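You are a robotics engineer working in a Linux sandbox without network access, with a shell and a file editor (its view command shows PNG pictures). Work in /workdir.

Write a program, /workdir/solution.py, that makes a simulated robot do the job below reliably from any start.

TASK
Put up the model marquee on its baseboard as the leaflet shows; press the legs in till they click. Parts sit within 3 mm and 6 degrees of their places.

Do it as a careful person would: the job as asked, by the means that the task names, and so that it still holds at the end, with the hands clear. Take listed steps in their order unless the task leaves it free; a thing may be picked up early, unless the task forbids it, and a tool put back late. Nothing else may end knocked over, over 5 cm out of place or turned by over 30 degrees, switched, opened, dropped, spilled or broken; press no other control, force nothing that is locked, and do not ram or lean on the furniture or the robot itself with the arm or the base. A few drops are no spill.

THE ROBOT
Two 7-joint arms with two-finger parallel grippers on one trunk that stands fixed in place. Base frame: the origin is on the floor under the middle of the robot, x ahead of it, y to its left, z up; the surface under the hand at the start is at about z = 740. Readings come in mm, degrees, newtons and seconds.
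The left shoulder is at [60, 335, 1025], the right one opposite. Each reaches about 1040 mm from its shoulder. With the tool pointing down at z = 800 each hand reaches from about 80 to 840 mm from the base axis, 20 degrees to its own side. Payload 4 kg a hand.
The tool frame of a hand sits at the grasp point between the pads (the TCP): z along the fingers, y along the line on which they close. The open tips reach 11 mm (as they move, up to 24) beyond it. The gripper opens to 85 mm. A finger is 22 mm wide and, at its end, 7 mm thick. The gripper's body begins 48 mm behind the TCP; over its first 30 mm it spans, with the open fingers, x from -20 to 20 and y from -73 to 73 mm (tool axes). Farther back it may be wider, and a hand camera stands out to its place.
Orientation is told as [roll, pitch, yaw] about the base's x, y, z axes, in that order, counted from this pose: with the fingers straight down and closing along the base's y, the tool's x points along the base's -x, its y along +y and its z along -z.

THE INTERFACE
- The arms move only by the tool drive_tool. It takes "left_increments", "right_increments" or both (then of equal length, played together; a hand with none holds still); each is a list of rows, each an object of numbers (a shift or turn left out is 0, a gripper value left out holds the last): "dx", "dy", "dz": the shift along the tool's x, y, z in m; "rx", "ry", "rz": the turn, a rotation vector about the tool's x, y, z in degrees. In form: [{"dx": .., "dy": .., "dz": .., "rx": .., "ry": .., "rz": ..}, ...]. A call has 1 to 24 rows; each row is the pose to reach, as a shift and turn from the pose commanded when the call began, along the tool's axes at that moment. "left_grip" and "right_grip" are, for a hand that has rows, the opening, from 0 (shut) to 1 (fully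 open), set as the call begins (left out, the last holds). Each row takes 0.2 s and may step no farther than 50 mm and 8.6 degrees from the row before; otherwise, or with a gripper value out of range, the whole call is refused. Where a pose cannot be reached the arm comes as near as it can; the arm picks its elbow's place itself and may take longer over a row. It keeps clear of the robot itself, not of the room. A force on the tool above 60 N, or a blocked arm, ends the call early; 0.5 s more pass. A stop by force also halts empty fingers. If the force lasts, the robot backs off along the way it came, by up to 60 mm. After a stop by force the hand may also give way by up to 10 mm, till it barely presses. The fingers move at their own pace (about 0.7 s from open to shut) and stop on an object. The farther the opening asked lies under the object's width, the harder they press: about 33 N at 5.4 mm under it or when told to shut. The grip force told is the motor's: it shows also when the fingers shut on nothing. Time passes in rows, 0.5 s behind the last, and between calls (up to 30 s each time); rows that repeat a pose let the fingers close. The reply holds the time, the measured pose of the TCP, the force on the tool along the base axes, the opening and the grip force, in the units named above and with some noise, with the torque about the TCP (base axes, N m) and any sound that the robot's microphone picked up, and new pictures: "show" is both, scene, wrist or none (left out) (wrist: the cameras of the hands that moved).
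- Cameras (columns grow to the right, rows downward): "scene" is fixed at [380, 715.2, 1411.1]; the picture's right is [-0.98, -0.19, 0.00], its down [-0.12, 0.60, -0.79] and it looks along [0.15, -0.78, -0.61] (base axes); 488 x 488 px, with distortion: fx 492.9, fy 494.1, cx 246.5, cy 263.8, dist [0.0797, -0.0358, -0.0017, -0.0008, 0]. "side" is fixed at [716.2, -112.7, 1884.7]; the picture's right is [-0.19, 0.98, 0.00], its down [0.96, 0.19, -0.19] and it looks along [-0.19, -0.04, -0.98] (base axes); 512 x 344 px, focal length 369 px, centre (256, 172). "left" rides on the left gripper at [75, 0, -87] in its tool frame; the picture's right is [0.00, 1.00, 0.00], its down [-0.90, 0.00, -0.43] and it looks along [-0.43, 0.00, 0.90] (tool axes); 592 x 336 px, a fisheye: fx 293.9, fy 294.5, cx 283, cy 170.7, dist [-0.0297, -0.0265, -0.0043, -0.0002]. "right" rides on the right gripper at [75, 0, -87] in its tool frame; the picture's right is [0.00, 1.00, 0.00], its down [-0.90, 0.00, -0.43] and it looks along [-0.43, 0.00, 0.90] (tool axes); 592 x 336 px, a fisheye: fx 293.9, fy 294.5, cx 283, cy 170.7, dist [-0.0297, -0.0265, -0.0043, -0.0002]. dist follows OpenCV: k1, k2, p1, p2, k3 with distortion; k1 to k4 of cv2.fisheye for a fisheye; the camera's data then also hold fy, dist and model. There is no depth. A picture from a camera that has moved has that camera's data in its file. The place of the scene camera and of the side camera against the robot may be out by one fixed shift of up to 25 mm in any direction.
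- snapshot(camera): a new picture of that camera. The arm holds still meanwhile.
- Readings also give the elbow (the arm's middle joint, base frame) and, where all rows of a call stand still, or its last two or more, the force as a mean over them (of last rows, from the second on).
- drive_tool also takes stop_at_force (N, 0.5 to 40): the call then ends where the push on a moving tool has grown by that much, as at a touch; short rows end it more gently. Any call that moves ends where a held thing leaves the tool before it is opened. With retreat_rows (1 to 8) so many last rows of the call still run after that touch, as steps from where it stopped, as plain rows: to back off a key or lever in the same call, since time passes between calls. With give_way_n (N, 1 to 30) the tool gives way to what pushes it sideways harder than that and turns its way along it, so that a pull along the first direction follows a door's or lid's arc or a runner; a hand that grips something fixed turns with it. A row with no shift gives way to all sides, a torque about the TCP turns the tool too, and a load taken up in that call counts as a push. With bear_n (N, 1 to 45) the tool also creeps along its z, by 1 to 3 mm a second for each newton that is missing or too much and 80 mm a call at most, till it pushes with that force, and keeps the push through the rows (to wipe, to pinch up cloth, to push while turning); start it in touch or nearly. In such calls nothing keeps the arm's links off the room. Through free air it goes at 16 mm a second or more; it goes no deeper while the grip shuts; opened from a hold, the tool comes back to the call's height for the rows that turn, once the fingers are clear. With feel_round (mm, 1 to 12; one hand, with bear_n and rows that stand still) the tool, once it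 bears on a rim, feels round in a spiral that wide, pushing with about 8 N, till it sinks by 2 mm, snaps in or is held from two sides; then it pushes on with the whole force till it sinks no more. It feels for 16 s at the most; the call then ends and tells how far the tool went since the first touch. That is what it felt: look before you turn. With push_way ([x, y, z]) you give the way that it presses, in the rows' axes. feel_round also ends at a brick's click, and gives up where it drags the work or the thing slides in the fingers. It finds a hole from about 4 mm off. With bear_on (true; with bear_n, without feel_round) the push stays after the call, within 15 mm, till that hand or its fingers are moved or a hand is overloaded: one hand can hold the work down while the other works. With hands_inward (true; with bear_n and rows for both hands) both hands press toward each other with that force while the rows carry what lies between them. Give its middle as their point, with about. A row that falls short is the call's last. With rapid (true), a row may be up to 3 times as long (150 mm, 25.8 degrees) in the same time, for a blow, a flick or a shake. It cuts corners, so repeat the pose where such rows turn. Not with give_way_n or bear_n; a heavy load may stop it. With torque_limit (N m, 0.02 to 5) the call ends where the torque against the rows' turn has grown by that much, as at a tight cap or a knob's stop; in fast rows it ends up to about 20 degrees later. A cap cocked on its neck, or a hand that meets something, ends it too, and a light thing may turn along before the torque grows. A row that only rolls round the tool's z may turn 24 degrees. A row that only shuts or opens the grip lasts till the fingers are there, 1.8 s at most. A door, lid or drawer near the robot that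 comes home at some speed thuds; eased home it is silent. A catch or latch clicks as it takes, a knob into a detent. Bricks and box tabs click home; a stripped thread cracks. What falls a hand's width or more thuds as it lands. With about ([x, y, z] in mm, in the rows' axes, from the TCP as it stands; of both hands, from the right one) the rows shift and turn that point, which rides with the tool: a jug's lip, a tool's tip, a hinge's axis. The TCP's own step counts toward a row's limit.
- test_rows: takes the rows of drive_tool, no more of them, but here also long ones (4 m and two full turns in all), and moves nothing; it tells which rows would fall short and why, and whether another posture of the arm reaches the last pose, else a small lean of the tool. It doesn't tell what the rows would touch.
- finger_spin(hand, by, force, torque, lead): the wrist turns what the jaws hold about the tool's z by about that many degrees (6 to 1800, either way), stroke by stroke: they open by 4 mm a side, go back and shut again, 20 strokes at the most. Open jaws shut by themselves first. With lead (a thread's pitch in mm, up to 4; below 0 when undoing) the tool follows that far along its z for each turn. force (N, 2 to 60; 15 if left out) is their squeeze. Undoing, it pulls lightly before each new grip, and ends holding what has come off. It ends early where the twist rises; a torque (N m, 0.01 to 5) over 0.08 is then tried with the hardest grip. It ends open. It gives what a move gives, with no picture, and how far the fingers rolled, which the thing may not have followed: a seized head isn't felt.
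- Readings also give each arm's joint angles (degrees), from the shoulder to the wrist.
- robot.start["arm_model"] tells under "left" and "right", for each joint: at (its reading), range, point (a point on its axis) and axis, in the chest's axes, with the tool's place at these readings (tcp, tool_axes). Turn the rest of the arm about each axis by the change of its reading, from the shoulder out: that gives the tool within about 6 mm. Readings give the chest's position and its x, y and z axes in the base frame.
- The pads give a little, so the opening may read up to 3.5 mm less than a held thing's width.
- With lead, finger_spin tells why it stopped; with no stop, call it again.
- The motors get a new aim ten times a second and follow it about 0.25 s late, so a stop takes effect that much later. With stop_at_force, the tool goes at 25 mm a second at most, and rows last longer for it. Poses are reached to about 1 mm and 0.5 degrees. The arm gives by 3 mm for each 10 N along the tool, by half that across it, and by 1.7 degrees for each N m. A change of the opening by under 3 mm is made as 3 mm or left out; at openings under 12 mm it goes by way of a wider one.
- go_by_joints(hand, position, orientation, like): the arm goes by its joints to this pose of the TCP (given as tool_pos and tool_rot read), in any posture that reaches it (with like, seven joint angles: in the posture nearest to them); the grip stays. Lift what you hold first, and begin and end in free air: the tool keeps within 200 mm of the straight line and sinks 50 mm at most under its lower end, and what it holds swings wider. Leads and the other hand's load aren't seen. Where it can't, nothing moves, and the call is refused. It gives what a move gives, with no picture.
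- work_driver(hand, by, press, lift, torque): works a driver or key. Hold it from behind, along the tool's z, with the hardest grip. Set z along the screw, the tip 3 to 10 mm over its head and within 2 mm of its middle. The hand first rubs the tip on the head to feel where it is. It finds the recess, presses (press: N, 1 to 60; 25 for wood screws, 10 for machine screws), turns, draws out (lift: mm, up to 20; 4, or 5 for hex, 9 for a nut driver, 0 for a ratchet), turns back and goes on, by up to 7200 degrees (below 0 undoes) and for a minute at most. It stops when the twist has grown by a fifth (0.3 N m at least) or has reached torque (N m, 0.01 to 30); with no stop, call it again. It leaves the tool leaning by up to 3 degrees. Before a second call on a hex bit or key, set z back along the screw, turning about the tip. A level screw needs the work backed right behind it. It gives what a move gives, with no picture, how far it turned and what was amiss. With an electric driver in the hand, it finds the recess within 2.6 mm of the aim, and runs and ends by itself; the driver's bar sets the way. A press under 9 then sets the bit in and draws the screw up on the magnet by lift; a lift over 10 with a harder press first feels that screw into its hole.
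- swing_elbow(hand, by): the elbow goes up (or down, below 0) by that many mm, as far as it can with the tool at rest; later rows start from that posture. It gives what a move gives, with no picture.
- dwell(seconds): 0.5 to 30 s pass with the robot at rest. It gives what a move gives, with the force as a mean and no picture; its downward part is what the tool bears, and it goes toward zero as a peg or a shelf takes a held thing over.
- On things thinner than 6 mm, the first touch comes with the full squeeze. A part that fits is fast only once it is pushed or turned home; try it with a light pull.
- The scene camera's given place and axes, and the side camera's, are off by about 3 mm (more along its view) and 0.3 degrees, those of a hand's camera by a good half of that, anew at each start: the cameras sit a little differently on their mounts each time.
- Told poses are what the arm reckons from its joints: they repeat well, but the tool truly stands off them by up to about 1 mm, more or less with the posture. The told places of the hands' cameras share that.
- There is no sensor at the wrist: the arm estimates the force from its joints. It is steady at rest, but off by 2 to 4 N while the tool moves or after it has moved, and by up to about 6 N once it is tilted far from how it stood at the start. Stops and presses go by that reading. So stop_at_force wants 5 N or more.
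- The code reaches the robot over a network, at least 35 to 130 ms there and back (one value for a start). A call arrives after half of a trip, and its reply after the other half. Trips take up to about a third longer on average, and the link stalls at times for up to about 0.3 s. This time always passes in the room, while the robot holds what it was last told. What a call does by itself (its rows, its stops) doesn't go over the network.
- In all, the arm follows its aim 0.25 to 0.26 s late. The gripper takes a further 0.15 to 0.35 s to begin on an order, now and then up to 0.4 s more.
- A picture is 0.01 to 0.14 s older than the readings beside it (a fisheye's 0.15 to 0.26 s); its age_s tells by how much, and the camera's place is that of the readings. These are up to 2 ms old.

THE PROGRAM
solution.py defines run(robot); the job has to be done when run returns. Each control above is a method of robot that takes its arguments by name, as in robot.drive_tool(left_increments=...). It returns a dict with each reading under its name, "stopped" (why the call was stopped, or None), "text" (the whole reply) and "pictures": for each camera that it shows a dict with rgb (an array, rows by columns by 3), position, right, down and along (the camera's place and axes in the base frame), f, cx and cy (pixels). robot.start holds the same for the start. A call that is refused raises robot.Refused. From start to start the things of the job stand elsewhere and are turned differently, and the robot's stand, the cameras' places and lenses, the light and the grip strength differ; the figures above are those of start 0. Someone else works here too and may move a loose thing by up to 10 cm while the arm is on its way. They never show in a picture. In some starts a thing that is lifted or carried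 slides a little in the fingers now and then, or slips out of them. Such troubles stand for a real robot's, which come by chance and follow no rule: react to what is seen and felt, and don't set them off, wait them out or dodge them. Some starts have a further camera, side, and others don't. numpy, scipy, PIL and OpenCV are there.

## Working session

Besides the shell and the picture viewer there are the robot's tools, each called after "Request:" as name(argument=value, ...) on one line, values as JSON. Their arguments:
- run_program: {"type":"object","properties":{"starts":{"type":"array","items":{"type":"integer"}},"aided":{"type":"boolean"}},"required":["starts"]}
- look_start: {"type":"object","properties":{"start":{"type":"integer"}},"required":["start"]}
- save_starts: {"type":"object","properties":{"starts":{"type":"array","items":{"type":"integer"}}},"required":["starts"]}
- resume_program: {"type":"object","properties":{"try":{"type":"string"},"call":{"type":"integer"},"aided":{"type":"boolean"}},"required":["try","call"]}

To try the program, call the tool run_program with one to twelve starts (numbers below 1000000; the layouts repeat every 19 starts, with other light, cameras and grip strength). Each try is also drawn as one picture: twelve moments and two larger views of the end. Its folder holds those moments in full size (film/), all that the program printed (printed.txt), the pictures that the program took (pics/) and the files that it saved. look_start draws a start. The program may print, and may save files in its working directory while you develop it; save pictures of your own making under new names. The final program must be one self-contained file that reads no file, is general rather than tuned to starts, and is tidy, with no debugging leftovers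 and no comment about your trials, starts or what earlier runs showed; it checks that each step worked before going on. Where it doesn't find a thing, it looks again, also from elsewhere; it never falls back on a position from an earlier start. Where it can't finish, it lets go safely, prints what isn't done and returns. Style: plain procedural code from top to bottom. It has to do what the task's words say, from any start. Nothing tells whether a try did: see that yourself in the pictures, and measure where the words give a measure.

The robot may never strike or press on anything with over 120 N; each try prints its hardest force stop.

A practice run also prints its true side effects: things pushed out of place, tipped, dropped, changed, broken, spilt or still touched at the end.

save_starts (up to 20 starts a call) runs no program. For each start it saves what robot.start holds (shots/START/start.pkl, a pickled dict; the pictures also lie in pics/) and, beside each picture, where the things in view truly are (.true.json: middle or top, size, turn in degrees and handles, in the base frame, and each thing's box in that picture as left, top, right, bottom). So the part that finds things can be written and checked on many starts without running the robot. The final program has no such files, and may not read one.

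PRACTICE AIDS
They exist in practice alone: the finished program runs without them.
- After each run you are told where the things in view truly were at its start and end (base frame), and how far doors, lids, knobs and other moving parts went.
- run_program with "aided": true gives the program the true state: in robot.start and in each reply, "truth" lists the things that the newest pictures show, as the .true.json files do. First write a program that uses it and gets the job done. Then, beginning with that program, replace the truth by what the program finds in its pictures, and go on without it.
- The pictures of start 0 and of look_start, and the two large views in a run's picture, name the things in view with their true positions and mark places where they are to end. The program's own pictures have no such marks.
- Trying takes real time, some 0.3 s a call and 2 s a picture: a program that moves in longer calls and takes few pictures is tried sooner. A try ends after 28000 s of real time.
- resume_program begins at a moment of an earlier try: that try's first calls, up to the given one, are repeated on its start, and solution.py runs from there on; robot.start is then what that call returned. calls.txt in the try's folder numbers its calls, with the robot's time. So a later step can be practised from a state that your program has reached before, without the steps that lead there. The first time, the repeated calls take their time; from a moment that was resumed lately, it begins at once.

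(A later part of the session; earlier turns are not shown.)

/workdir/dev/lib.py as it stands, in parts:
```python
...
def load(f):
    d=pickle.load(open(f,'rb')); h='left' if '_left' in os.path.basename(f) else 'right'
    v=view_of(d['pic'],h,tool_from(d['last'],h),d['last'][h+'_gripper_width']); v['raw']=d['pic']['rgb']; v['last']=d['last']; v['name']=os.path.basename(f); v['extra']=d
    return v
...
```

```bash
cd /workdir; cat src/c_vision.py src/d_find.py
```

```text
# ---------------------------------------------------------------- pictures

def view_of(picture, hand, tool, opening):
    """A hand camera's picture with all that is needed to measure in it."""
    camera = shift(*picture["position"])
    axes = np.c_[picture["right"], picture["down"], picture["along"]]
    camera[:3, :3] = Rotation.from_matrix(axes).as_matrix()
    rgb = cv2.GaussianBlur(np.asarray(picture["rgb"], np.float32), (0, 0), 0.6)
    grey = rgb.mean(axis=2, keepdims=True)
    vivid = 0.6 * grey + 1.5 * (rgb - grey)
    level = cv2.GaussianBlur(grey, (0, 0), 4)[..., None] + 30
    slopes = [cv2.Scharr(vivid, -1, *way, scale=1 / 32) / level for way in ((1, 0), (0, 1))]
    return {"hand": hand, "tool": tool, "camera": camera, "rgb": rgb, "slopes": slopes,
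            "gripper": gripper_shape(round(opening)), "dist": np.asarray(picture["dist"], float),
            "focal": np.array([picture["f"], picture["fy"]]),
            "centre": np.array([picture["cx"], picture["cy"]])}


def camera_of(view):
    return view["camera"] @ state["mount"][view["hand"]]


def project(view, points):
    camera = camera_of(view)
    local = (np.asarray(points, float) - camera[:3, 3]) @ camera[:3, :3]
    across = np.maximum(np.hypot(local[..., 0], local[..., 1]), 1e-9)
    angle = np.minimum(np.arctan2(across, local[..., 2]), 1.3)
    bent = angle * np.polyval(np.r_[view["dist"][::-1], 1], angle ** 2)
    return view["centre"] + view["focal"] * local[..., :2] * (bent / across)[..., None]


def in_picture(view, pixels, margin=4):
    rows, columns = view["rgb"].shape[:2]
    framed = np.all((pixels > margin) & (pixels < [columns - 1 - margin, rows - 1 - margin]), axis=-1)
    return framed & (np.linalg.norm((pixels - view["centre"]) / view["focal"], axis=-1) < 0.92)


def sample(image, pixels):
    """The image's values at a table of pixels."""
    return cv2.remap(image, pixels.astype(np.float32), None, cv2.INTER_LINEAR)


def hidden(eye, points, bodies):
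    """Which points the bodies hide from the eye."""
    result = np.zeros(len(points), bool)
    for body in bodies:
        back = inverse(body["pose"])
        start = carry_points(back, eye)
        rays = carry_points(back, points) - start
        ways = unit(rays)
        for planes, (middle, radius) in zip(body["shape"]["hulls"], body["shape"]["bounds"]):
            offset = middle - start
            near = np.flatnonzero(~result & (offset @ offset - (ways @ offset) ** 2 < radius ** 2))
            if len(near):
                rates = rays[near] @ planes[:, :3].T + 1e-9
                meets = -(planes[:, :3] @ start + planes[:, 3] + 0.15) / rates
                enter = np.where(rates < 0, meets, 0).max(axis=1)
                leave = np.where(rates > 0, meets, 1).min(axis=1)
                result[near] = enter < leave
    return result


def outline(shape, eye):
    """Points and tangents of the edges and contours that face an eye, in the shape's frame."""
    edges = shape["edges"]
    sight = unit(eye - edges[:, :3])
    facing = np.maximum((sight * edges[:, 6:9]).sum(axis=1), (sight * edges[:, 9:]).sum(axis=1))
    found = [edges[facing > 0.12, :6]]
    for x, y, radius, low, high in shape["rods"]:
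        away = np.array([eye[0] - x, eye[1] - y, 0])
        distance = np.linalg.norm(away)
        count = int((high - low) * distance / np.hypot(distance, eye[2] - high) / 1.2)
        if distance > 1.5 * radius and count:
            lean = radius / distance
            heights = low + (np.arange(count) + 0.5) / count * (high - low)
            for side in (-1, 1):
                out = lean * unit(away) + side * np.sqrt(1 - lean ** 2) * np.cross(UP, unit(away))
                points = [x, y, 0] + radius * out + np.outer(heights, UP)
                found.append(np.c_[points, np.tile(UP, (count, 1))])
    for *middle, radius in shape["balls"]:
        way = unit(eye - middle)
        first = unit(np.cross(way, [0.6, 0.8, 0]))
        out = round_of(int(12 + 3 * radius)) @ [first, np.cross(way, first), way]
        found.append(np.c_[middle + radius * out, np.cross(way, out)])
    return np.vstack(found)


def seen_edges(view, body, others):
    """A body's edge points that the view shows, with their pixels and their normals there."""
    eye = camera_of(view)[:3, 3]
    edges = outline(body["shape"], carry_points(inverse(body["pose"]), eye))
    points, tangents = carry_points(body["pose"], edges[:, :3]), edges[:, 3:] @ body["pose"][:3, :3].T
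    keep = in_picture(view, project(view, points))
    points, tangents = points[keep], tangents[keep]
    screens = [body, {"pose": view["tool"], "shape": view["gripper"]}]
    keep = ~hidden(eye, points, screens + [other for other in others if other is not body])
    points, tangents = points[keep], tangents[keep]
    pixels = project(view, points)
    along = unit(project(view, points + 0.1 * tangents) - pixels)
    return points, pixels, np.c_[-along[:, 1], along[:, 0]]


def edge_offsets(view, pixels, normals, reach):
    """How far along each normal the picture's likeliest edge lies, and how clear it is."""
    steps = np.arange(-reach - 1, reach + 1.1, 0.5)
    spots = pixels[:, None] + steps[:, None] * normals[:, None]
    du, dv = (sample(slope, spots) for slope in view["slopes"])
    nu, nv = normals[:, 0, None, None], normals[:, 1, None, None]
    across = np.linalg.norm(du * nu + dv * nv, axis=2)
    along = np.linalg.norm(dv * nu - du * nv, axis=2)[:, 2:-2]
    across = (across[:, :-2] + 2 * across[:, 1:-1] + across[:, 2:]) / 4
    before, here, after = across[:, :-2], across[:, 1:-1], across[:, 2:]
    clear = here ** 2 / (here ** 2 + 0.05 ** 2) * ((here >= before) & (here > after) & (here > 1.5 * along))
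    best = np.argmax(clear * here ** 0.3 * np.exp(-(steps[2:-2] / reach) ** 2), axis=1)
    pick = np.arange(len(pixels)), best
    bend = np.minimum(before[pick] - 2 * here[pick] + after[pick], -1e-9)
    return steps[2:-2][best] + np.clip(0.25 * (before[pick] - after[pick]) / bend, -0.5, 0.5), clear[pick]


def levers(pose, points, pulls):
    """How a step of a pose moves edge points along their normals in the picture."""
    arms, pulls = carry_points(inverse(pose), points), pulls @ pose[:3, :3]
    return np.c_[pulls, np.radians(np.cross(arms, pulls))]


def edge_terms(view, body, others, reach):
    """A body's edge points, their pixels per mm, their offsets from the picture and their weights."""
    points, pixels, normals = seen_edges(view, body, others)
    if not len(points):
        return points, points, np.zeros(0), np.zeros(0)
    offsets, clear = edge_offsets(view, pixels, normals, reach)
    pulls = np.stack([((project(view, points + 0.1 * way) - pixels) * normals).sum(axis=1) / 0.1
                      for way in np.eye(3)], axis=1)
    return points, pulls, offsets, clear / (1 + (offsets / (0.45 * reach)) ** 2) ** 2


def fit(body, views, spread, others=(), reaches=(6, 4, 3, 2, 2, 1.5, 1.5), expected=None):
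    """Moves a body onto the pictures' edges, within a spread along its own axes of where it is
    expected. Gives the share of its edges that the pictures bear out."""
    expected = body["pose"] if expected is None else expected
    stiffness = 1 / np.asarray(spread, float) ** 2
    for reach in reaches:
        terms = [edge_terms(view, body, others, reach) for view in views]
        points, pulls, offsets, weights = (np.concatenate(column) for column in zip(*terms))
        rows = levers(body["pose"], points, pulls)
        weighted = rows.T * weights / (0.5 * reach) ** 2
        pull = weighted @ offsets + stiffness * step_between(body["pose"], expected)
        body["pose"] = body["pose"] @ step_pose(np.linalg.solve(weighted @ rows + np.diag(stiffness), pull))
    return weights.sum() / (len(weights) + 5)


# ---------------------------------------------------------------- finding things

def grid_of(xs, ys, zs):
    return np.array(list(itertools.product(xs, ys, zs)), float)


def ring_of(half_x, half_y, z):
    return np.vstack([grid_of((-half_x, half_x), np.linspace(-half_y, half_y, 5)[1:-1], [z]),
                      grid_of(np.linspace(-half_x, half_x, 5)[1:-1], (-half_y, half_y), [z])])


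def on_slopes(xs):
    return np.vstack([grid_of(xs, (-30, 30), [52]), grid_of(xs, (-72, 72), [29])])


CELL = 2.5
MAP_CORNER = np.array([100.0, -900.0])
MAP_SIZE = np.array([440, 720])
COLOURS = {  # hue from and to, saturation from and to, least brightness
    "cloth": (135, 205, 0.2, 1, 0.1), "lawn": (80, 120, 0.3, 1, 0.2), "red": (-25, 16, 0.42, 1, 0.2),
    "tan": (17, 72, 0.24, 1, 0.2), "orange": (17, 35, 0.38, 1, 0.3), "white": (-60, 300, 0, 0.26, 0.62),
}
LOOKS = {  # the colours that show at points on and around each kind of thing
    "board": [("lawn", grid_of(np.linspace(-135, 135, 5), (-91, -40, 40, 91), [18])),
              ("cloth", ring_of(160, 115, 10))],
    "leaflet": [("white", grid_of(np.linspace(-200, 200, 12), [6], [16])),
                ("cloth", grid_of(np.linspace(-200, 200, 12), [-8], [3])),
                ("cloth", grid_of((-222, 222), (0, 5), [3]))],
    "leg rack": [("tan", grid_of((-68, -25, 25, 68), (-40, 0, 40), [29])), ("cloth", ring_of(88, 60, 18))],
    "truss rack": [("white", np.vstack([grid_of((-x, x), (-55, 0, 55), [z]) for x, z in ((17, 52), (58, 29))])),
                   ("tan", grid_of((-84, 84), (-68, -27, 27, 68), [10])), ("cloth", ring_of(102, 90, 10))],
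    "rail rack": [("orange", grid_of((-122, -95, -40, 40, 95, 122), (-33, 0, 33), [25])),
                  ("cloth", ring_of(138, 62, 18))],
    "bay": [("red", on_slopes((-41, -14, 14, 41))), ("white", on_slopes((-27.5, 0, 27.5)))],
    "finial": [("tan", grid_of((-3, 0, 3), (-3, 0, 3), [23])), ("cloth", 18 * round_of(12) + 18 * UP)],
}
CONTENTS = {  # what each rack holds, and where
    "leg rack": ("leg", grid_of((-50, 0, 50), (-25, 25), [6])),
    "truss rack": ("truss", grid_of([0], (-55, 0, 55), [10])),
    "rail rack": ("rail", grid_of([0], (-33, 0, 33), [15])),
}
ON_TABLE = (5, 5, 0.5, 0.1, 0.1, 4)


def thing_at(kind, pose):
    return {"kind": kind, "shape": SHAPES[kind], "pose": pose, "seat": None}


def cells_of(points):
    cells = np.clip(np.round((points[..., :2] - MAP_CORNER) / CELL).astype(int), 0, MAP_SIZE - 1)
    return cells[..., 0], cells[..., 1]


def map_points(z):
    xs, ys = MAP_CORNER[:, None, None] + CELL * np.indices(MAP_SIZE)
    return np.stack([xs, ys, np.full(MAP_SIZE, z)], axis=-1)


def colour_mask(view, colour):
    """Where a colour shows, once the light is balanced on the table's cloth."""
    if "hsv" not in view:
        hsv = cv2.cvtColor(view["rgb"] / 255, cv2.COLOR_RGB2HSV)
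        cloth = (np.abs(hsv[..., 0] - 178) < 38) & (hsv[..., 1] > 0.2) & (hsv[..., 2] > 0.2)
        gains = (88, 140, 128) / np.median(view["rgb"][cloth], axis=0) if cloth.sum() > 500 else np.ones(3)
        view["hsv"] = cv2.cvtColor(view["rgb"] * np.float32(gains / 255), cv2.COLOR_RGB2HSV)
        view["hsv"][..., 0] = (view["hsv"][..., 0] + 60) % 360 - 60
    low_hue, high_hue, low, high, dark = COLOURS[colour]
    return np.float32(np.all((view["hsv"] >= (low_hue, low, dark)) & (view["hsv"] <= (high_hue, high, 9)), axis=2))


def colour_map(views, colour, z):
    """How much of a colour the views show at each cell of the map, at a height."""
    points = map_points(z)
    total, weight = np.zeros(MAP_SIZE, np.float32), np.full(MAP_SIZE, 1e-4, np.float32)
    for view in views:
        pixels = project(view, points)
        free = in_picture(view, pixels) * (1 - sample(cover_of(view, []), pixels))
        seen = free * unit(camera_of(view)[:3, 3] - points)[..., 2] ** 6
        total += seen * sample(colour_mask(view, colour), pixels)
        weight += seen
    return total / weight


def cover_of(view, bodies):
    """Where in a view the hand and some bodies are."""
    cover = np.zeros(view["rgb"].shape[:2], np.float32)
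    camera = camera_of(view)
    for body in [{"pose": view["tool"], "shape": view["gripper"]}] + bodies:
        for corners in body["shape"]["corners"]:
            corners = carry_points(body["pose"], corners)
            if (unit(corners - camera[:3, 3]) @ camera[:3, 2]).min() > 0.1:
                corners = np.vstack([corners, ((corners[:8, None] + corners[:8]) / 2).reshape(-1, 3)])
                cv2.fillConvexPoly(cover, cv2.convexHull(project(view, corners).round().astype(np.int32)), 1)
    return cv2.dilate(cover, np.ones((5, 5)))


def likely_poses(kind, views, count):
    """The poses on the table at which the views' colours are most like a kind of thing."""
    maps = {(colour, z): np.pad(colour_map(views, colour, state["table"] + z), 100)
            for colour, points in LOOKS[kind] for z in set(points[:, 2])}
    best, best_yaw = np.zeros(MAP_SIZE), np.zeros(MAP_SIZE)
    for yaw in range(-180, 0, 180 if kind == "finial" else 4):
        score = 1
        for colour, points in LOOKS[kind]:
            cells = 100 + np.round(carry_points(turn("z", yaw), points)[:, :2] / CELL).astype(int)
            score = score * sum(maps[colour, z][i:i + MAP_SIZE[0], j:j + MAP_SIZE[1]]
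                                for (i, j), z in zip(cells, points[:, 2])) / len(points)
        best_yaw[score > best] = yaw
        best = np.maximum(best, score)
    best **= 1 / len(LOOKS[kind])
    places, found = map_points(state["table"]), []
    while len(found) < count and best.max() > 0.55:
        cell = np.unravel_index(best.argmax(), best.shape)
        found.append((best[cell], upright(*places[cell], best_yaw[cell])))
        best[np.linalg.norm(places - places[cell], axis=2) < (14 if kind == "finial" else 80)] = 0
    return found


def line_up(body, views, steps, others=(), blur=1.0):
    """Moves a body by that one of some steps which lays its edges best along the pictures' edges."""
    poses = body["pose"] @ np.array([step_pose(step) for step in steps])
    scores = np.zeros(len(poses))
    for view in views:
        points, _, normals = seen_edges(view, body, others)
        points, normals = points[::len(points) // 250 + 1], normals[::len(points) // 250 + 1]
        if len(points):
            du, dv = view["slopes"]
            uu, vv, uv = (du * du).sum(axis=2), (dv * dv).sum(axis=2), (du * dv).sum(axis=2)
            field = cv2.GaussianBlur(np.dstack([uu - vv, 2 * uv]) / (uu + vv + 0.07 ** 2)[..., None], (0, 0), blur)
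            local = carry_points(inverse(body["pose"]), points)
            pixels = project(view, local @ poses[:, :3, :3].transpose(0, 2, 1) + poses[:, None, :3, 3])
            wanted = np.c_[normals[:, 0] ** 2 - normals[:, 1] ** 2, 2 * normals[:, 0] * normals[:, 1]]
            scores += (sample(field, pixels) * wanted).sum(axis=(1, 2))
    if scores.max() > 0:
        body["pose"] = poses[scores.argmax()]


def level_steps(reach, stride, yaws=(0,)):
    shifts = np.arange(-reach, reach + 0.1, stride)
    return np.array(list(itertools.product(shifts, shifts, [0], [0], [0], yaws)))


def find(kind, views, count, known):
    """Up to so many things of a kind that the views show, other than those that are known."""
    found = []
    for likeness, pose in likely_poses(kind, views, count + 4):
        thing = thing_at(kind, pose)
        eyes = [np.linalg.norm((camera_of(view) - pose)[:3, 3]) for view in views]
        near = [views[k] for k in np.argsort(eyes) if in_picture(views[k], project(views[k], pose[:3, 3]))][:2]
        line_up(thing, near, level_steps(6, 1.5, np.arange(-3, 3.1, 1)), known)
        share = fit(thing, near, ON_TABLE, known, reaches=(3, 3, 2, 2))
        middle = thing["pose"][:3, 3]
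        if all(np.linalg.norm((other["pose"][:3, 3] - middle)[:2]) > 12 for other in known):
            found.append((likeness * share, thing))
            thing["dbg"] = (likeness, share)
    return [thing for merit, thing in sorted(found, key=lambda pair: -pair[0]) if merit > 0.0][:count]
```

```bash
cd /workdir; cat src/e_motion.py dev/build.sh dev/dbg.py dev/lib.py dev/t_survey.py dev/f3.py dev/mont.py
```

```text
# ---------------------------------------------------------------- the arms

class Trouble(Exception):
    """A step did not work."""


def call(control, **arguments):
    """Uses one of the robot's controls and keeps its readings."""
    robot = state["robot"]
    try:
        reply = getattr(robot, control)(**arguments)
    except robot.Refused as refusal:
        raise Trouble(f"the robot refused a move: {refusal}") from refusal
    if "t" in reply:
        state["readings"] = reply
    return reply


def reading(hand, name):
    return np.array(state["readings"][f"{hand}_{name}"], float)


def tool_pose(hand):
    return shift(*reading(hand, "tool_pos")) @ turn("xyz", reading(hand, "tool_rot")) @ FINGERS_DOWN


def opening_of(hand):
    return float(reading(hand, "gripper_width"))


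def angle_about(axis, start, end):
    return np.degrees(np.arctan2(np.cross(start, end) @ axis, start @ end))


def shoulder_to_wrist(hand, tool):
    return tool[:3, 3] - WRIST_TO_TCP * tool[:3, 2] - state["shoulder"][hand]


def posture_for(hand, tool):
    """The joint angles for a pose of the tool, with the elbow up and somewhat outward."""
    side, reach = SIDE[hand], shoulder_to_wrist(hand, tool)
    length, way = np.linalg.norm(reach), unit(reach)
    above = unit(UP - way[2] * way)
    out = np.cos(ELBOW_OUT) * above + np.sin(ELBOW_OUT) * side * np.cross(above, way)
    lean = np.clip((UPPER_ARM ** 2 + length ** 2 - FOREARM ** 2) / (2 * UPPER_ARM * length), -0.999, 0.999)
    upper = lean * way + np.sqrt(1 - lean ** 2) * out
    fore, fingers = unit(reach - UPPER_ARM * upper), tool[:3, 2]
    shoulder, elbow, wrist = unit(np.cross([UP, upper, fore], [upper, fore, fingers]))
    return np.array([-side * np.degrees(np.arctan2(upper[1], upper[0])), angle_about(shoulder, UP, upper),
                     angle_about(side * upper, shoulder, elbow), angle_about(elbow, upper, fore),
                     angle_about(side * fore, elbow, wrist), angle_about(wrist, fore, fingers),
                     angle_about(side * fingers, wrist, -tool[:3, 1])])


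def strain(hand, tool):
    """0 for a pose that the arm takes with ease, 1 or more for one that is beyond it."""
    joints = posture_for(hand, tool)
    length = np.linalg.norm(shoulder_to_wrist(hand, tool))
    return max(0, (length - 670) / 57, (joints[3] - 128) / 14, (joints[5] - 100) / 15, (28 - joints[5]) / 18,
               (abs(joints[6]) - 155) / 25, (abs(joints[4]) - 100) / 50)


def drive(hand, poses, opening=None, **options):
    """Sends the tool through up to 24 poses in one call."""
    start = tool_pose(hand)
    steps = [step_between(start, pose) / [1000, 1000, 1000, 1, 1, 1] for pose in poses]
    options[f"{hand}_increments"] = [dict(zip(("dx", "dy", "dz", "rx", "ry", "rz"), step.tolist()))
                                     for step in steps]
    if opening is not None:
        options[f"{hand}_grip"] = opening / FULL_OPENING
    return call("drive_tool", **options)


def line_between(start, end, stride):
    distance, angle = gap_between(start, end)
    count = int(max(distance / stride, angle / 7)) + 1
    return [start @ step_pose(step_between(start, end) * k / count) for k in range(1, count + 1)]


def follow(hand, waypoints, stride=35, opening=None):
    """Moves the tool through free air and lets it come to rest."""
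    corners = [tool_pose(hand)] + list(waypoints)
    poses = [pose for pair in zip(corners, corners[1:]) for pose in line_between(*pair, stride)]
    poses += poses[-1:] * 2
    for part in np.array_split(poses, (len(poses) + 23) // 24):
        reply = drive(hand, part, opening)
        distance, angle = gap_between(tool_pose(hand), part[-1])
        if reply["stopped"] or distance > 6 or angle > 2:
            raise Trouble(f"the {hand} arm fell {distance:.0f} mm and {angle:.0f} degrees short"
                          f" ({reply['stopped'] or 'out of reach'})")


def settle(hand, goal):
    """Takes out what is left between the tool and a pose that it has nearly reached."""
    for _ in range(3):
        distance, angle = gap_between(tool_pose(hand), goal)
        if distance < 0.25 and angle < 0.1:
            break
        follow(hand, [goal], stride=10)


def set_posture(hand, tool):
    """Brings the arm into its usual posture at a pose in free air."""
    turned = Rotation.from_matrix((tool @ FINGERS_DOWN)[:3, :3]).as_euler("xyz", degrees=True)
    like = np.clip(posture_for(hand, tool), -172, 172)
    call("go_by_joints", hand=hand, position=tool[:3, 3].tolist(), orientation=turned.tolist(),
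         like=like.tolist())


def hand_pose(hand, x, y, z, spin=0.0, lean=0.0):
    """A pose with the fingers down, spun the way that the hand's wrist has room for."""
    return upright(x, y, z, SIDE[hand] * spin) @ turn("y", lean) @ FINGERS_DOWN


def sweep_between(hand, start, end):
    """Poses on the straight way between two, turning the way round that the wrist allows."""
    spins = []
    for pose in (start, end):
        reach = shoulder_to_wrist(hand, pose)
        bearing = np.degrees(np.arctan2(reach[1], reach[0]))
        yaw = np.degrees(np.arctan2(-pose[0, 1], pose[1, 1]))
        roll = reading(hand, "joint angles")[6] if pose is start else posture_for(hand, pose)[6]
        spins.append(yaw + 360 * np.round((bearing + SIDE[hand] * (165 - roll) - yaw) / 360))
    first, last = (turn("z", -spin) @ shift(*-pose[:3, 3]) @ pose for spin, pose in zip(spins, (start, end)))
    leaning = step_between(first, last)
    angle = np.hypot(spins[1] - spins[0], np.linalg.norm(leaning))
    count = int(max(gap_between(start, end)[0] / 25, angle / 6)) + 1
    return [upright(*(start[:3, 3] + share * (end - start)[:3, 3]), spins[0] + share * (spins[1] - spins[0]))
            @ first @ step_pose(share * leaning) for share in np.linspace(0, 1, count + 1)]


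def look(hand):
    picture = call("snapshot", camera=hand)["pictures"][hand]
    return view_of(picture, hand, tool_pose(hand), opening_of(hand))


cd /workdir; cat src/*.py dev/dbg.py "$@" > solution.py; python3 -c "import solution"

# ---- dev hooks
import pickle as _pk, sys as _sys, time as _time
np.set_printoptions(precision=2, suppress=True, linewidth=200)
_n = [0, 0]
_call = call
def call(control, **a):
    try:
        r = _call(control, **a)
    except Trouble as e:
        open("log.txt", "a").write(f"REFUSED {control} {e}\n")
        raise
    _n[1] += 1
    if control == "snapshot":
        _n[0] += 1
        f = _sys._getframe(2); tag = f.f_code.co_name + "-" + f.f_back.f_code.co_name
        world = [{k: v for k, v in b.items() if k in ("kind", "pose", "seat")} for b in state.get("things", [])]
        _pk.dump({"pic": r["pictures"][a["camera"]], "last": {k: v for k, v in state["readings"].items() if k not in ("pictures", "truth")},
                  "truth": r.get("truth"), "world": world, "mount": state["mount"], "table": state.get("table")}, open(f"s{_n[1]:04d}_{a['camera']}_{tag.replace('<','').replace('>','')}.pkl", "wb"))
    else:
        h = a.get("hand") or ("left" if "left_increments" in a else "right")
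        extra = [l for l in r["text"].split("\n") if not l.startswith(("t:", "left_", "right_", "chest", "left joints", "right joints"))]
        open("log.txt", "a").write(f"{_n[1]} t={r.get('t')} {_sys._getframe(2).f_code.co_name}<{_sys._getframe(3).f_code.co_name} {h[0]} n={len(a.get(h + '_increments', []))} {r.get(h + '_tool_pos')} {r.get(h + '_tool_rot')} F={r.get(h + '_wrist_force')} w={r.get(h + '_gripper_width')} J={np.round(r.get(h + '_joint angles', [])).astype(int)} {extra or ''}\n")
    return r
def dbg(*a):
    print(f"[{_n[1]}]", *a)
import glob,pickle,sys,json,os,time
for _f in sorted(glob.glob('/workdir/src/*.py')): exec(compile(open(_f).read(),_f,'exec'))
from PIL import Image
np.set_printoptions(precision=2,suppress=True,linewidth=200)
state['mount']={h:np.eye(4) for h in HANDS}
def tool_from(r,h): return shift(*r[h+'_tool_pos'])@turn('xyz',r[h+'_tool_rot'])@FINGERS_DOWN
def load(f):
    d=pickle.load(open(f,'rb')); h='left' if '_left' in os.path.basename(f) else 'right'
    v=view_of(d['pic'],h,tool_from(d['last'],h),d['last'][h+'_gripper_width']); v['raw']=d['pic']['rgb']; v['last']=d['last']; v['name']=os.path.basename(f); v['extra']=d
    return v
def loads(pat): return [load(f) for f in sorted(glob.glob('/workdir/runs/'+pat))]
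def overlay(v,bodies,sc=3,others=(),crop=True,pad=15):
    im=cv2.resize(np.ascontiguousarray(v.get('raw',v['rgb'].astype(np.uint8))),None,fx=sc,fy=sc,interpolation=cv2.INTER_CUBIC)
    allp=[]
    for b in bodies:
        _,px,_=seen_edges(v,b,list(bodies)+list(others)); allp.append(px)
        for p in px: cv2.circle(im,tuple(np.round(((p+.5)*sc-.5)*16).astype(int)),12,(255,0,255),-1,cv2.LINE_AA,4)
    allp=np.vstack(allp)
    if crop and len(allp):
        lo=np.maximum(allp.min(0)-pad,0)*sc; hi=(allp.max(0)+pad)*sc
        im=im[int(lo[1]):int(hi[1]),int(lo[0]):int(hi[0])]
    return im
def sheet(ims,W=1500,f='/workdir/tmp/m.png'):
    x=y=h=0; pos=[]
    for i in ims:
        if x+i.shape[1]>W and x: x=0;y+=h;h=0
        pos.append((x,y)); x+=i.shape[1]+2; h=max(h,i.shape[0]+2)
    M=Image.new('RGB',(max(p[0]+i.shape[1] for p,i in zip(pos,ims)),y+h))
    for p,i in zip(pos,ims): M.paste(Image.fromarray(i),p)
    M.save(f)
def rectify(v,T,xs,ys,sc=6,grid=10):
    X,Y=np.meshgrid(np.arange(xs[0],xs[1],1/sc),np.arange(ys[1],ys[0],-1/sc))
    px=project(v,carry_points(T,np.stack([X,Y,0*X],-1)))
    im=cv2.remap(v['raw'],px.astype(np.float32),None,cv2.INTER_CUBIC)
    if grid:
      for x in range(int(np.ceil(xs[0]/grid))*grid,xs[1],grid):
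        for y in range(int(np.ceil(ys[0]/grid))*grid,ys[1],grid):
            cv2.drawMarker(im,(int((x-xs[0])*sc),int((ys[1]-y)*sc)),(255,0,255) if x and y else (0,0,255),cv2.MARKER_CROSS,5)
    return im
from scipy.spatial import cKDTree
def bundle(V,make,dims,poses,spread,mount=True,reaches=(6,4,3,2,2,1.5,1.5,1.5),others=(),dsig=2.0):
    keys=list(dims); d=np.array([dims[k] for k in keys],float)+0.0137; d0=d.copy()
    bodies=[{'pose':p.copy()} for p in poses]; nb=len(bodies); n=12+6*nb+len(d)
    for reach in reaches:
        sh=make(**dict(zip(keys,d))); eps=2e-3
        shp=[make(**dict(zip(keys,d+eps*np.eye(len(d))[k]))) for k in range(len(d))]
        for b in bodies: b['shape']=sh
        H=np.zeros((n,n)); g=np.zeros(n); allr=[]
        for v in V:
            for i,b in enumerate(bodies):
                pts,pulls,off,w=edge_terms(v,b,bodies+list(others),reach)
                if not len(pts): continue
                J=np.zeros((len(pts),n)); h=HANDS.index(v['hand'])
                J[:,6*h:6*h+6]=-levers(camera_of(v),pts,pulls)
                J[:,12+6*i:18+6*i]=levers(b['pose'],pts,pulls)
                eye=carry_points(inverse(b['pose']),camera_of(v)[:3,3])
                for k,s in enumerate(shp):
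                    q=carry_points(b['pose'],outline(s,eye)[:,:3]); _,j=cKDTree(q).query(pts); m=(q[j]-pts)/eps
                    m[np.linalg.norm(m,axis=1)>6]=0
                    J[:,12+6*nb+k]=(m*pulls).sum(1)
                W=J.T*w/(0.5*reach)**2; H+=W@J; g+=W@off; allr.append(off[w>.2])
        sig=np.r_[np.tile([3,3,3,.3,.3,.3],2)*(1 if mount else 1e-4),np.tile(spread,nb),[dsig]*len(d)]
        e=np.r_[np.concatenate([step_between(state['mount'][h],np.eye(4))*mount for h in HANDS]),np.concatenate([step_between(b['pose'],p) for b,p in zip(bodies,poses)]),d0-d]
        x=np.linalg.solve(H+np.diag(sig**-2.),g+e/sig**2)
        for k,h in enumerate(HANDS): state['mount'][h]=state['mount'][h]@step_pose(x[6*k:6*k+6])
        for i,b in enumerate(bodies): b['pose']=b['pose']@step_pose(x[12+6*i:18+6*i])
        d+=x[12+6*nb:]
    sd=np.sqrt(np.diag(np.linalg.inv(H+np.diag(sig**-2.))))
    print('rms',np.concatenate(allr).std().round(3),'dims',{k:f'{a:.2f}~{s:.2f}' for k,a,s in zip(keys,d,sd[12+6*nb:])})
    if mount: print('mount',[step_between(np.eye(4),state['mount'][h]) for h in HANDS], sd[:12])
    for b in bodies: print('  pose',b['pose'][:3,3],round(yaw_of(b['pose']),2),round(tilt_of(b['pose']),2))
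    return bodies
NOM=shift(75,0,-87.7)@turn('y',-25.5)@turn('z',90)
def truth(s):
    th={}
    for f in glob.glob(f'/workdir/shots/{s%19}/pics/*.true.json'):
        for t in json.load(open(f))['things']: th[(t['name'],tuple(t['centre']))]=t
    out={}
    for t in th.values():
        k={'model baseboard':'board','roof truss':'truss','roof rail':'rail','ball finial':'finial','striped roof bay':'bay','marquee leg':'leg'}[t['name']]
        out.setdefault(k,[]).append(upright(*t['centre'][:2],t['foot_top_z'][0],t['yaw']+90*(k=='truss')))
    for k in('truss','rail'):
        out[k+' rack']=[upright(*np.mean([p[:2,3] for p in out[k]],0),740,yaw_of(out[k][0]))]
    P=np.array([p[:2,3] for p in out['leg']]); D=np.linalg.norm(P[:,None]-P,axis=2); i,j=np.unravel_index(D.argmax(),D.shape)
    out['leg rack']=[upright(*(P[i]+P[j])/2,740,yaw_of(out['leg'][0]))]
    return out
def run(robot):
    state.update(robot=robot, readings=robot.start, mount={h: np.eye(4) for h in HANDS})
    state["shoulder"] = {h: np.add(robot.start["arm_model"][h]["point"][1], robot.start["chest position"]) for h in HANDS}
    for h in HANDS:
        dbg(h, reading(h, "joint angles"), posture_for(h, tool_pose(h)).round())
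        set_posture(h, hand_pose(h, 480, SIDE[h] * 320, 1080))
        dbg(h, reading(h, "joint angles"), posture_for(h, tool_pose(h)).round(), state["readings"]["t"])
    for h in HANDS:
        for x, y in ((600, 300), (370, 300)):
            follow(h, sweep_between(h, tool_pose(h), hand_pose(h, x, SIDE[h] * y, 1060, 0, 10 if x < 400 else 0))[1:])
            look(h)
        follow(h, sweep_between(h, tool_pose(h), hand_pose(h, 450, SIDE[h] * 520, 1020, 90))[1:])
from lib import *
state['table']=740
for d in sorted(glob.glob('../runs/004_*'))[int(sys.argv[1])::2]:
    s=int(d.split('start')[1]); T=truth(s); V=loads(f'004_start{s}/s*.pkl'); t0=time.time(); out=[]
    for k,n in (('board',1),('leaflet',1),('leg rack',1),('truss rack',1),('rail rack',1),('bay',2),('finial',3)):
        F=find(k,V,n+1,[]); o=k+':'
        for f in F:
            e=min([np.linalg.norm((f['pose']-p)[:2,3]) for p in T.get(k,[f['pose']])])
            o+=f" {e:.0f}({f['dbg'][0]*100:.0f},{f['dbg'][1]*100:.0f})"
        out.append(o)
    print(s,round(time.time()-t0),' '.join(out))
import sys,pickle,glob
from PIL import Image, ImageDraw
# usage: mont.py cols scale files...
cols=int(sys.argv[1]); sc=float(sys.argv[2]); fs=sys.argv[3:]
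crop=None
if fs[0].count(',')==3: crop=tuple(map(int,fs[0].split(','))); fs=fs[1:]
ims=[]
for f in fs:
    im=Image.fromarray(pickle.load(open(f,'rb'))['pic']['rgb']) if f.endswith('pkl') else Image.open(f).convert('RGB')
    if crop: im=im.crop(crop)
    im=im.resize((int(im.width*sc),int(im.height*sc)),Image.LANCZOS)
    ImageDraw.Draw(im).text((3,3),f.split('/')[-1][:40],fill=(255,0,255))
    ims.append(im)
w=max(i.width for i in ims);h=max(i.height for i in ims)
M=Image.new('RGB',(w*cols,h*((len(ims)+cols-1)//cols)))
for k,i in enumerate(ims): M.paste(i,((k%cols)*w,(k//cols)*h))
M.save('/workdir/tmp/m.png')
```

```bash
cd /workdir; ls runs/004_start0 runs/003_start5 runs/002_start7; cat runs/004_start0/log.txt; python3 dev/mont.py 2 1.2 runs/004_start0/s*.pkl; cat dev/list.py; python3 - <<'E'
import json,glob
print(json.dumps(json.load(open(glob.glob('/workdir/shots/0/pics/*.true.json')[0])))[:2500])
E
```

```text
runs/002_start7:
calls.txt
film
film.png
pics
printed.txt
s001_right_leaf.pkl
s002_right_leaf.pkl
s003_right_leaf.pkl
s004_right_leaf.pkl
s005_right_leaf.pkl
s006_right_leaf.pkl
s007_right_board.pkl
s008_right_socket.pkl
s009_right_socket.pkl
s010_right_rail.pkl
s011_right_rail.pkl
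s012_right_finial.pkl
s013_right_finial.pkl
s014_right_roof.pkl
s015_right_roof.pkl
s016_right_roof.pkl
s017_left_legs.pkl
s018_left_legs.pkl
s019_left_truss.pkl
s020_left_truss.pkl
s021_left_truss.pkl
solution.py

runs/003_start5:
calls.txt
film
film.png
pics
printed.txt
s001_right_board.pkl
s002_right_board.pkl
s003_right_board.pkl
s004_right_board.pkl
s005_right_board.pkl
s006_right_board.pkl
s007_right_board.pkl
s008_right_board.pkl
s009_right_board.pkl
s010_right_board.pkl
s011_right_board.pkl
s012_left_board.pkl
s013_left_board.pkl
s014_left_board.pkl
s015_left_board.pkl
s016_left_board.pkl
s017_left_board.pkl
s018_left_board.pkl
s019_left_board.pkl
s020_left_board.pkl
s021_left_board.pkl
s022_left_board.pkl
s023_left_trusspre.pkl
s024_left_trusspre.pkl
s025_left_trussat.pkl
s026_left_trussshut.pkl
s027_left_trussheld.pkl
s028_right_truss.pkl
s029_right_truss.pkl
s030_right_trussunder.pkl
s031_right_trussunder.pkl
s032_left_trussheld.pkl
s033_left_legpre.pkl
s034_left_legpre.pkl
s035_left_legat.pkl
s036_left_legshut.pkl
s037_left_legheld.pkl
s038_right_leg.pkl
s039_right_leg.pkl
s040_right_legunder.pkl
s041_left_legheld.pkl
s042_right_finialpre.pkl
s043_right_finialpre.pkl
s044_right_finialat.pkl
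s045_right_finialshut.pkl
s046_right_finialheld.pkl
s047_left_finial.pkl
s048_left_finial.pkl
s049_left_finialunder.pkl
s050_right_finialheld.pkl
s051_right_roofpre.pkl
s052_right_roofpre.pkl
s053_right_roofat.pkl
s054_right_roofshut.pkl
s055_right_roofheld.pkl
s056_left_roof.pkl
s057_left_roof.pkl
s058_left_roofunder.pkl
s059_right_roofheld.pkl
solution.py

runs/004_start0:
calls.txt
film
film.png
log.txt
pics
printed.txt
s0004_left_run-module.pkl
s0006_left_run-module.pkl
s0009_right_run-module.pkl
s0011_right_run-module.pkl
solution.py
1 t=2.2 run<<module> l n=0 [479.6, 320.2, 1079.3] [-0.3, 0.1, -0.2] F=[0.2, -0.9, 0.1] w=85.2 J=[-37  24 -59  81  21  86 159] 
2 t=4.3 run<<module> r n=0 [480.3, -320.0, 1080.4] [0.0, 0.0, 0.0] F=[-0.2, -2.1, -0.1] w=85.2 J=[-37  24 -59  81  21  86 159] 
3 t=6.3 follow<run l n=7 [600.3, 300.7, 1060.7] [0.1, 0.1, 0.3] F=[-1.1, -0.1, 0.0] w=85.2 J=[-19  41 -51  58  31  94 157] 
5 t=9.4 follow<run l n=12 [370.2, 300.0, 1059.2] [0.1, 10.0, -0.1] F=[0.2, -0.5, -0.2] w=85.2 J=[-43  17 -61  95  12  87 160] 
7 t=13.7 follow<run l n=18 [450.3, 520.3, 1020.7] [-0.1, 0.2, 89.7] F=[-0.7, -1.0, 0.7] w=85.2 J=[-50  22 -35  88  13  74 104] 
8 t=15.6 follow<run r n=7 [599.9, -300.2, 1060.0] [0.0, 0.0, 0.0] F=[-0.1, 0.1, 1.5] w=85.2 J=[-19  41 -52  58  31  93 157] 
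10 t=18.7 follow<run r n=12 [369.7, -300.0, 1059.5] [0.0, 9.9, -0.1] F=[1.0, -0.7, 0.9] w=85.2 J=[-43  17 -62  95  11  87 160] 
12 t=23.0 follow<run r n=18 [450.4, -519.7, 1020.3] [-0.3, 0.1, -90.0] F=[-0.4, -0.8, 1.3] w=85.2 J=[-49  22 -33  88  12  74 104] 
import json,glob,sys
for s in range(19):
    th={}
    for f in glob.glob(f'shots/{s}/pics/*.true.json'):
        for t in json.load(open(f))['things']:
            th[(t['name'],tuple(t['centre']))]=t
    print('== start',s)
    by={}
    for k in sorted(th):
        t=th[k]
        by.setdefault((t['name'],tuple(t['size']),tuple(t['foot_top_z'])),[]).append((int(t['centre'][0]),int(t['centre'][1]),int(t['yaw']),t['tilt']) )
        ex=set(t)-{'name','centre','size','yaw','tilt','foot_top_z','box'}
        if ex: print(ex)
    for k,v in by.items(): print('  ',k,[x[:3] if x[3]==0 else x for x in v])
{"time_s": 0.0, "things": [{"name": "model baseboard", "centre": [654.0, -25.0, 757.0], "size": [300.0, 210.0, 34.0], "yaw": -90.0, "tilt": 0, "foot_top_z": [740.0, 774.0], "box": [231, 186, 342, 276]}, {"name": "roof truss", "centre": [717.0, 297.0, 792.0], "size": [14.0, 164.0, 84.0], "yaw": -68.0, "tilt": 0, "foot_top_z": [750.0, 834.0], "box": [382, 245, 403, 303]}, {"name": "roof truss", "centre": [738.0, 246.0, 792.0], "size": [14.0, 164.0, 84.0], "yaw": -68.0, "tilt": 0, "foot_top_z": [750.0, 834.0], "box": [364, 249, 384, 307]}, {"name": "roof truss", "centre": [758.0, 195.0, 792.0], "size": [14.0, 164.0, 84.0], "yaw": -68.0, "tilt": 0, "foot_top_z": [750.0, 834.0], "box": [346, 252, 365, 311]}, {"name": "roof rail", "centre": [430.0, -67.0, 760.0], "size": [254.0, 13.0, 10.0], "yaw": -95.0, "tilt": 0, "foot_top_z": [755.0, 765.0], "box": [247, 142, 327, 169]}, {"name": "roof rail", "centre": [463.0, -70.0, 760.0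], "size": [254.0, 13.0, 10.0], "yaw": -95.0, "tilt": 0, "foot_top_z": [755.0, 765.0], "box": [244, 152, 325, 179]}, {"name": "roof rail", "centre": [496.0, -73.0, 760.0], "size": [254.0, 13.0, 10.0], "yaw": -95.0, "tilt": 0, "foot_top_z": [755.0, 765.0], "box": [241, 162, 322, 190]}, {"name": "ball finial", "centre": [381.0, -26.0, 755.0], "size": [15.0, 15.0, 30.0], "yaw": 26.0, "tilt": 0, "foot_top_z": [740.0, 770.0]}, {"name": "ball finial", "centre": [451.0, -424.0, 755.0], "size": [15.0, 15.0, 30.0], "yaw": -66.0, "tilt": 0, "foot_top_z": [740.0, 770.0]}, {"name": "ball finial", "centre": [531.0, -281.0, 755.0], "size": [15.0, 15.0, 30.0], "yaw": 31.0, "tilt": 0, "foot_top_z": [740.0, 770.0]}, {"name": "striped roof bay", "centre": [654.0, -269.0, 780.0], "size": [96.0, 174.0, 80.0], "yaw": -104.0, "tilt": 0, "foot_top_z": [740.0, 820.0], "box": [180, 182, 235, 248]}, {"name": "striped roof bay", "centre": [741.0, -488.0, 780.0], "size": [96.0, 174.0, 80.0], "yaw": -168.0, "tilt": 0, "foot_top_z": [740.0, 820.0], "box": [99, 211, 161, 245]}, {"name": "marquee leg", "centre": [486.0, 228.0, 800.0], "size": [10.0, 10.0, 108.0], "yaw": -94.0, "tilt": 0, "foot_top_z": [746.0, 854.0], "box": [378, 186, 391, 193]}, {"name": "marquee leg", "centre": [483.0, 178.0, 800.0], "size": [10.0, 10.0, 108.0], "yaw": -94.0, "tilt": 0, "foot_top_z": [746.0, 854.0], "box": [362, 182, 373, 189]}, {"name": "marquee leg", "centre": [479.0, 128.0, 800.0], "size": [10.0, 10.0, 108.0], "yaw": -94.0, "tilt": 0, "foot_top_z": [746.0, 854.0], "box": [346, 177, 3
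```

View /workdir/tmp/m.png

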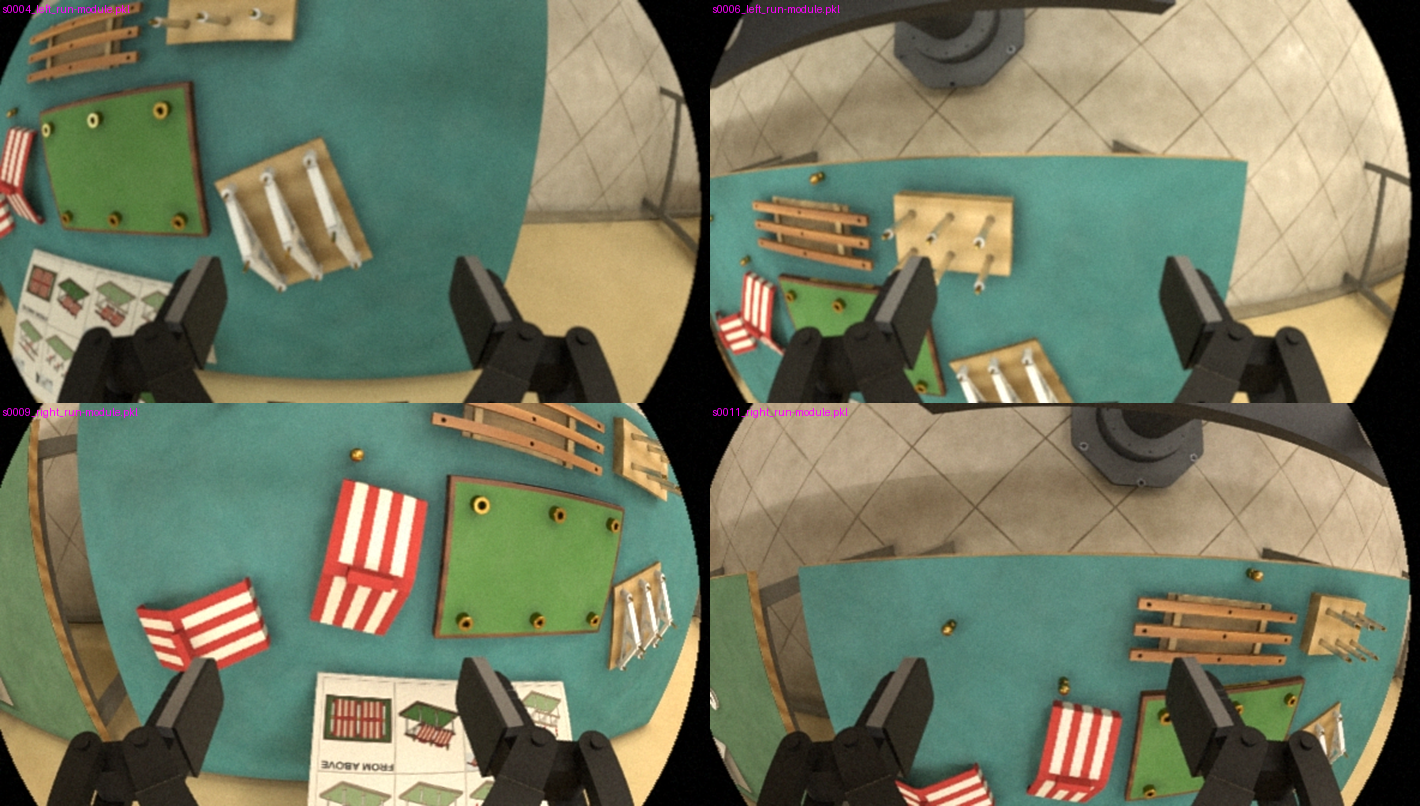

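View /workdir/start0/pics/000_scene.png

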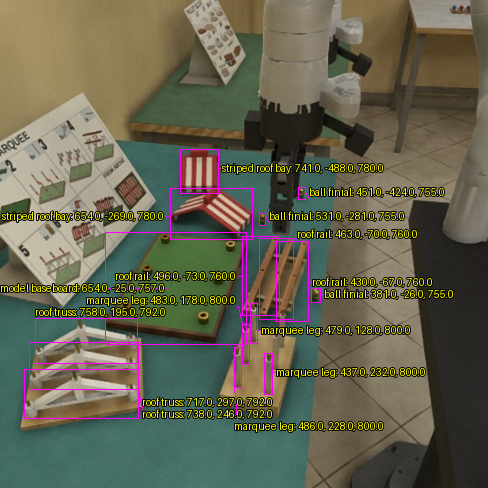

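```bash
cd /workdir; python3 dev/mont.py 3 0.85 runs/003_start5/s0{23,25,27,33,35,37,42,44,46,51,53,55}*.pkl
```

```text
(no output)
```

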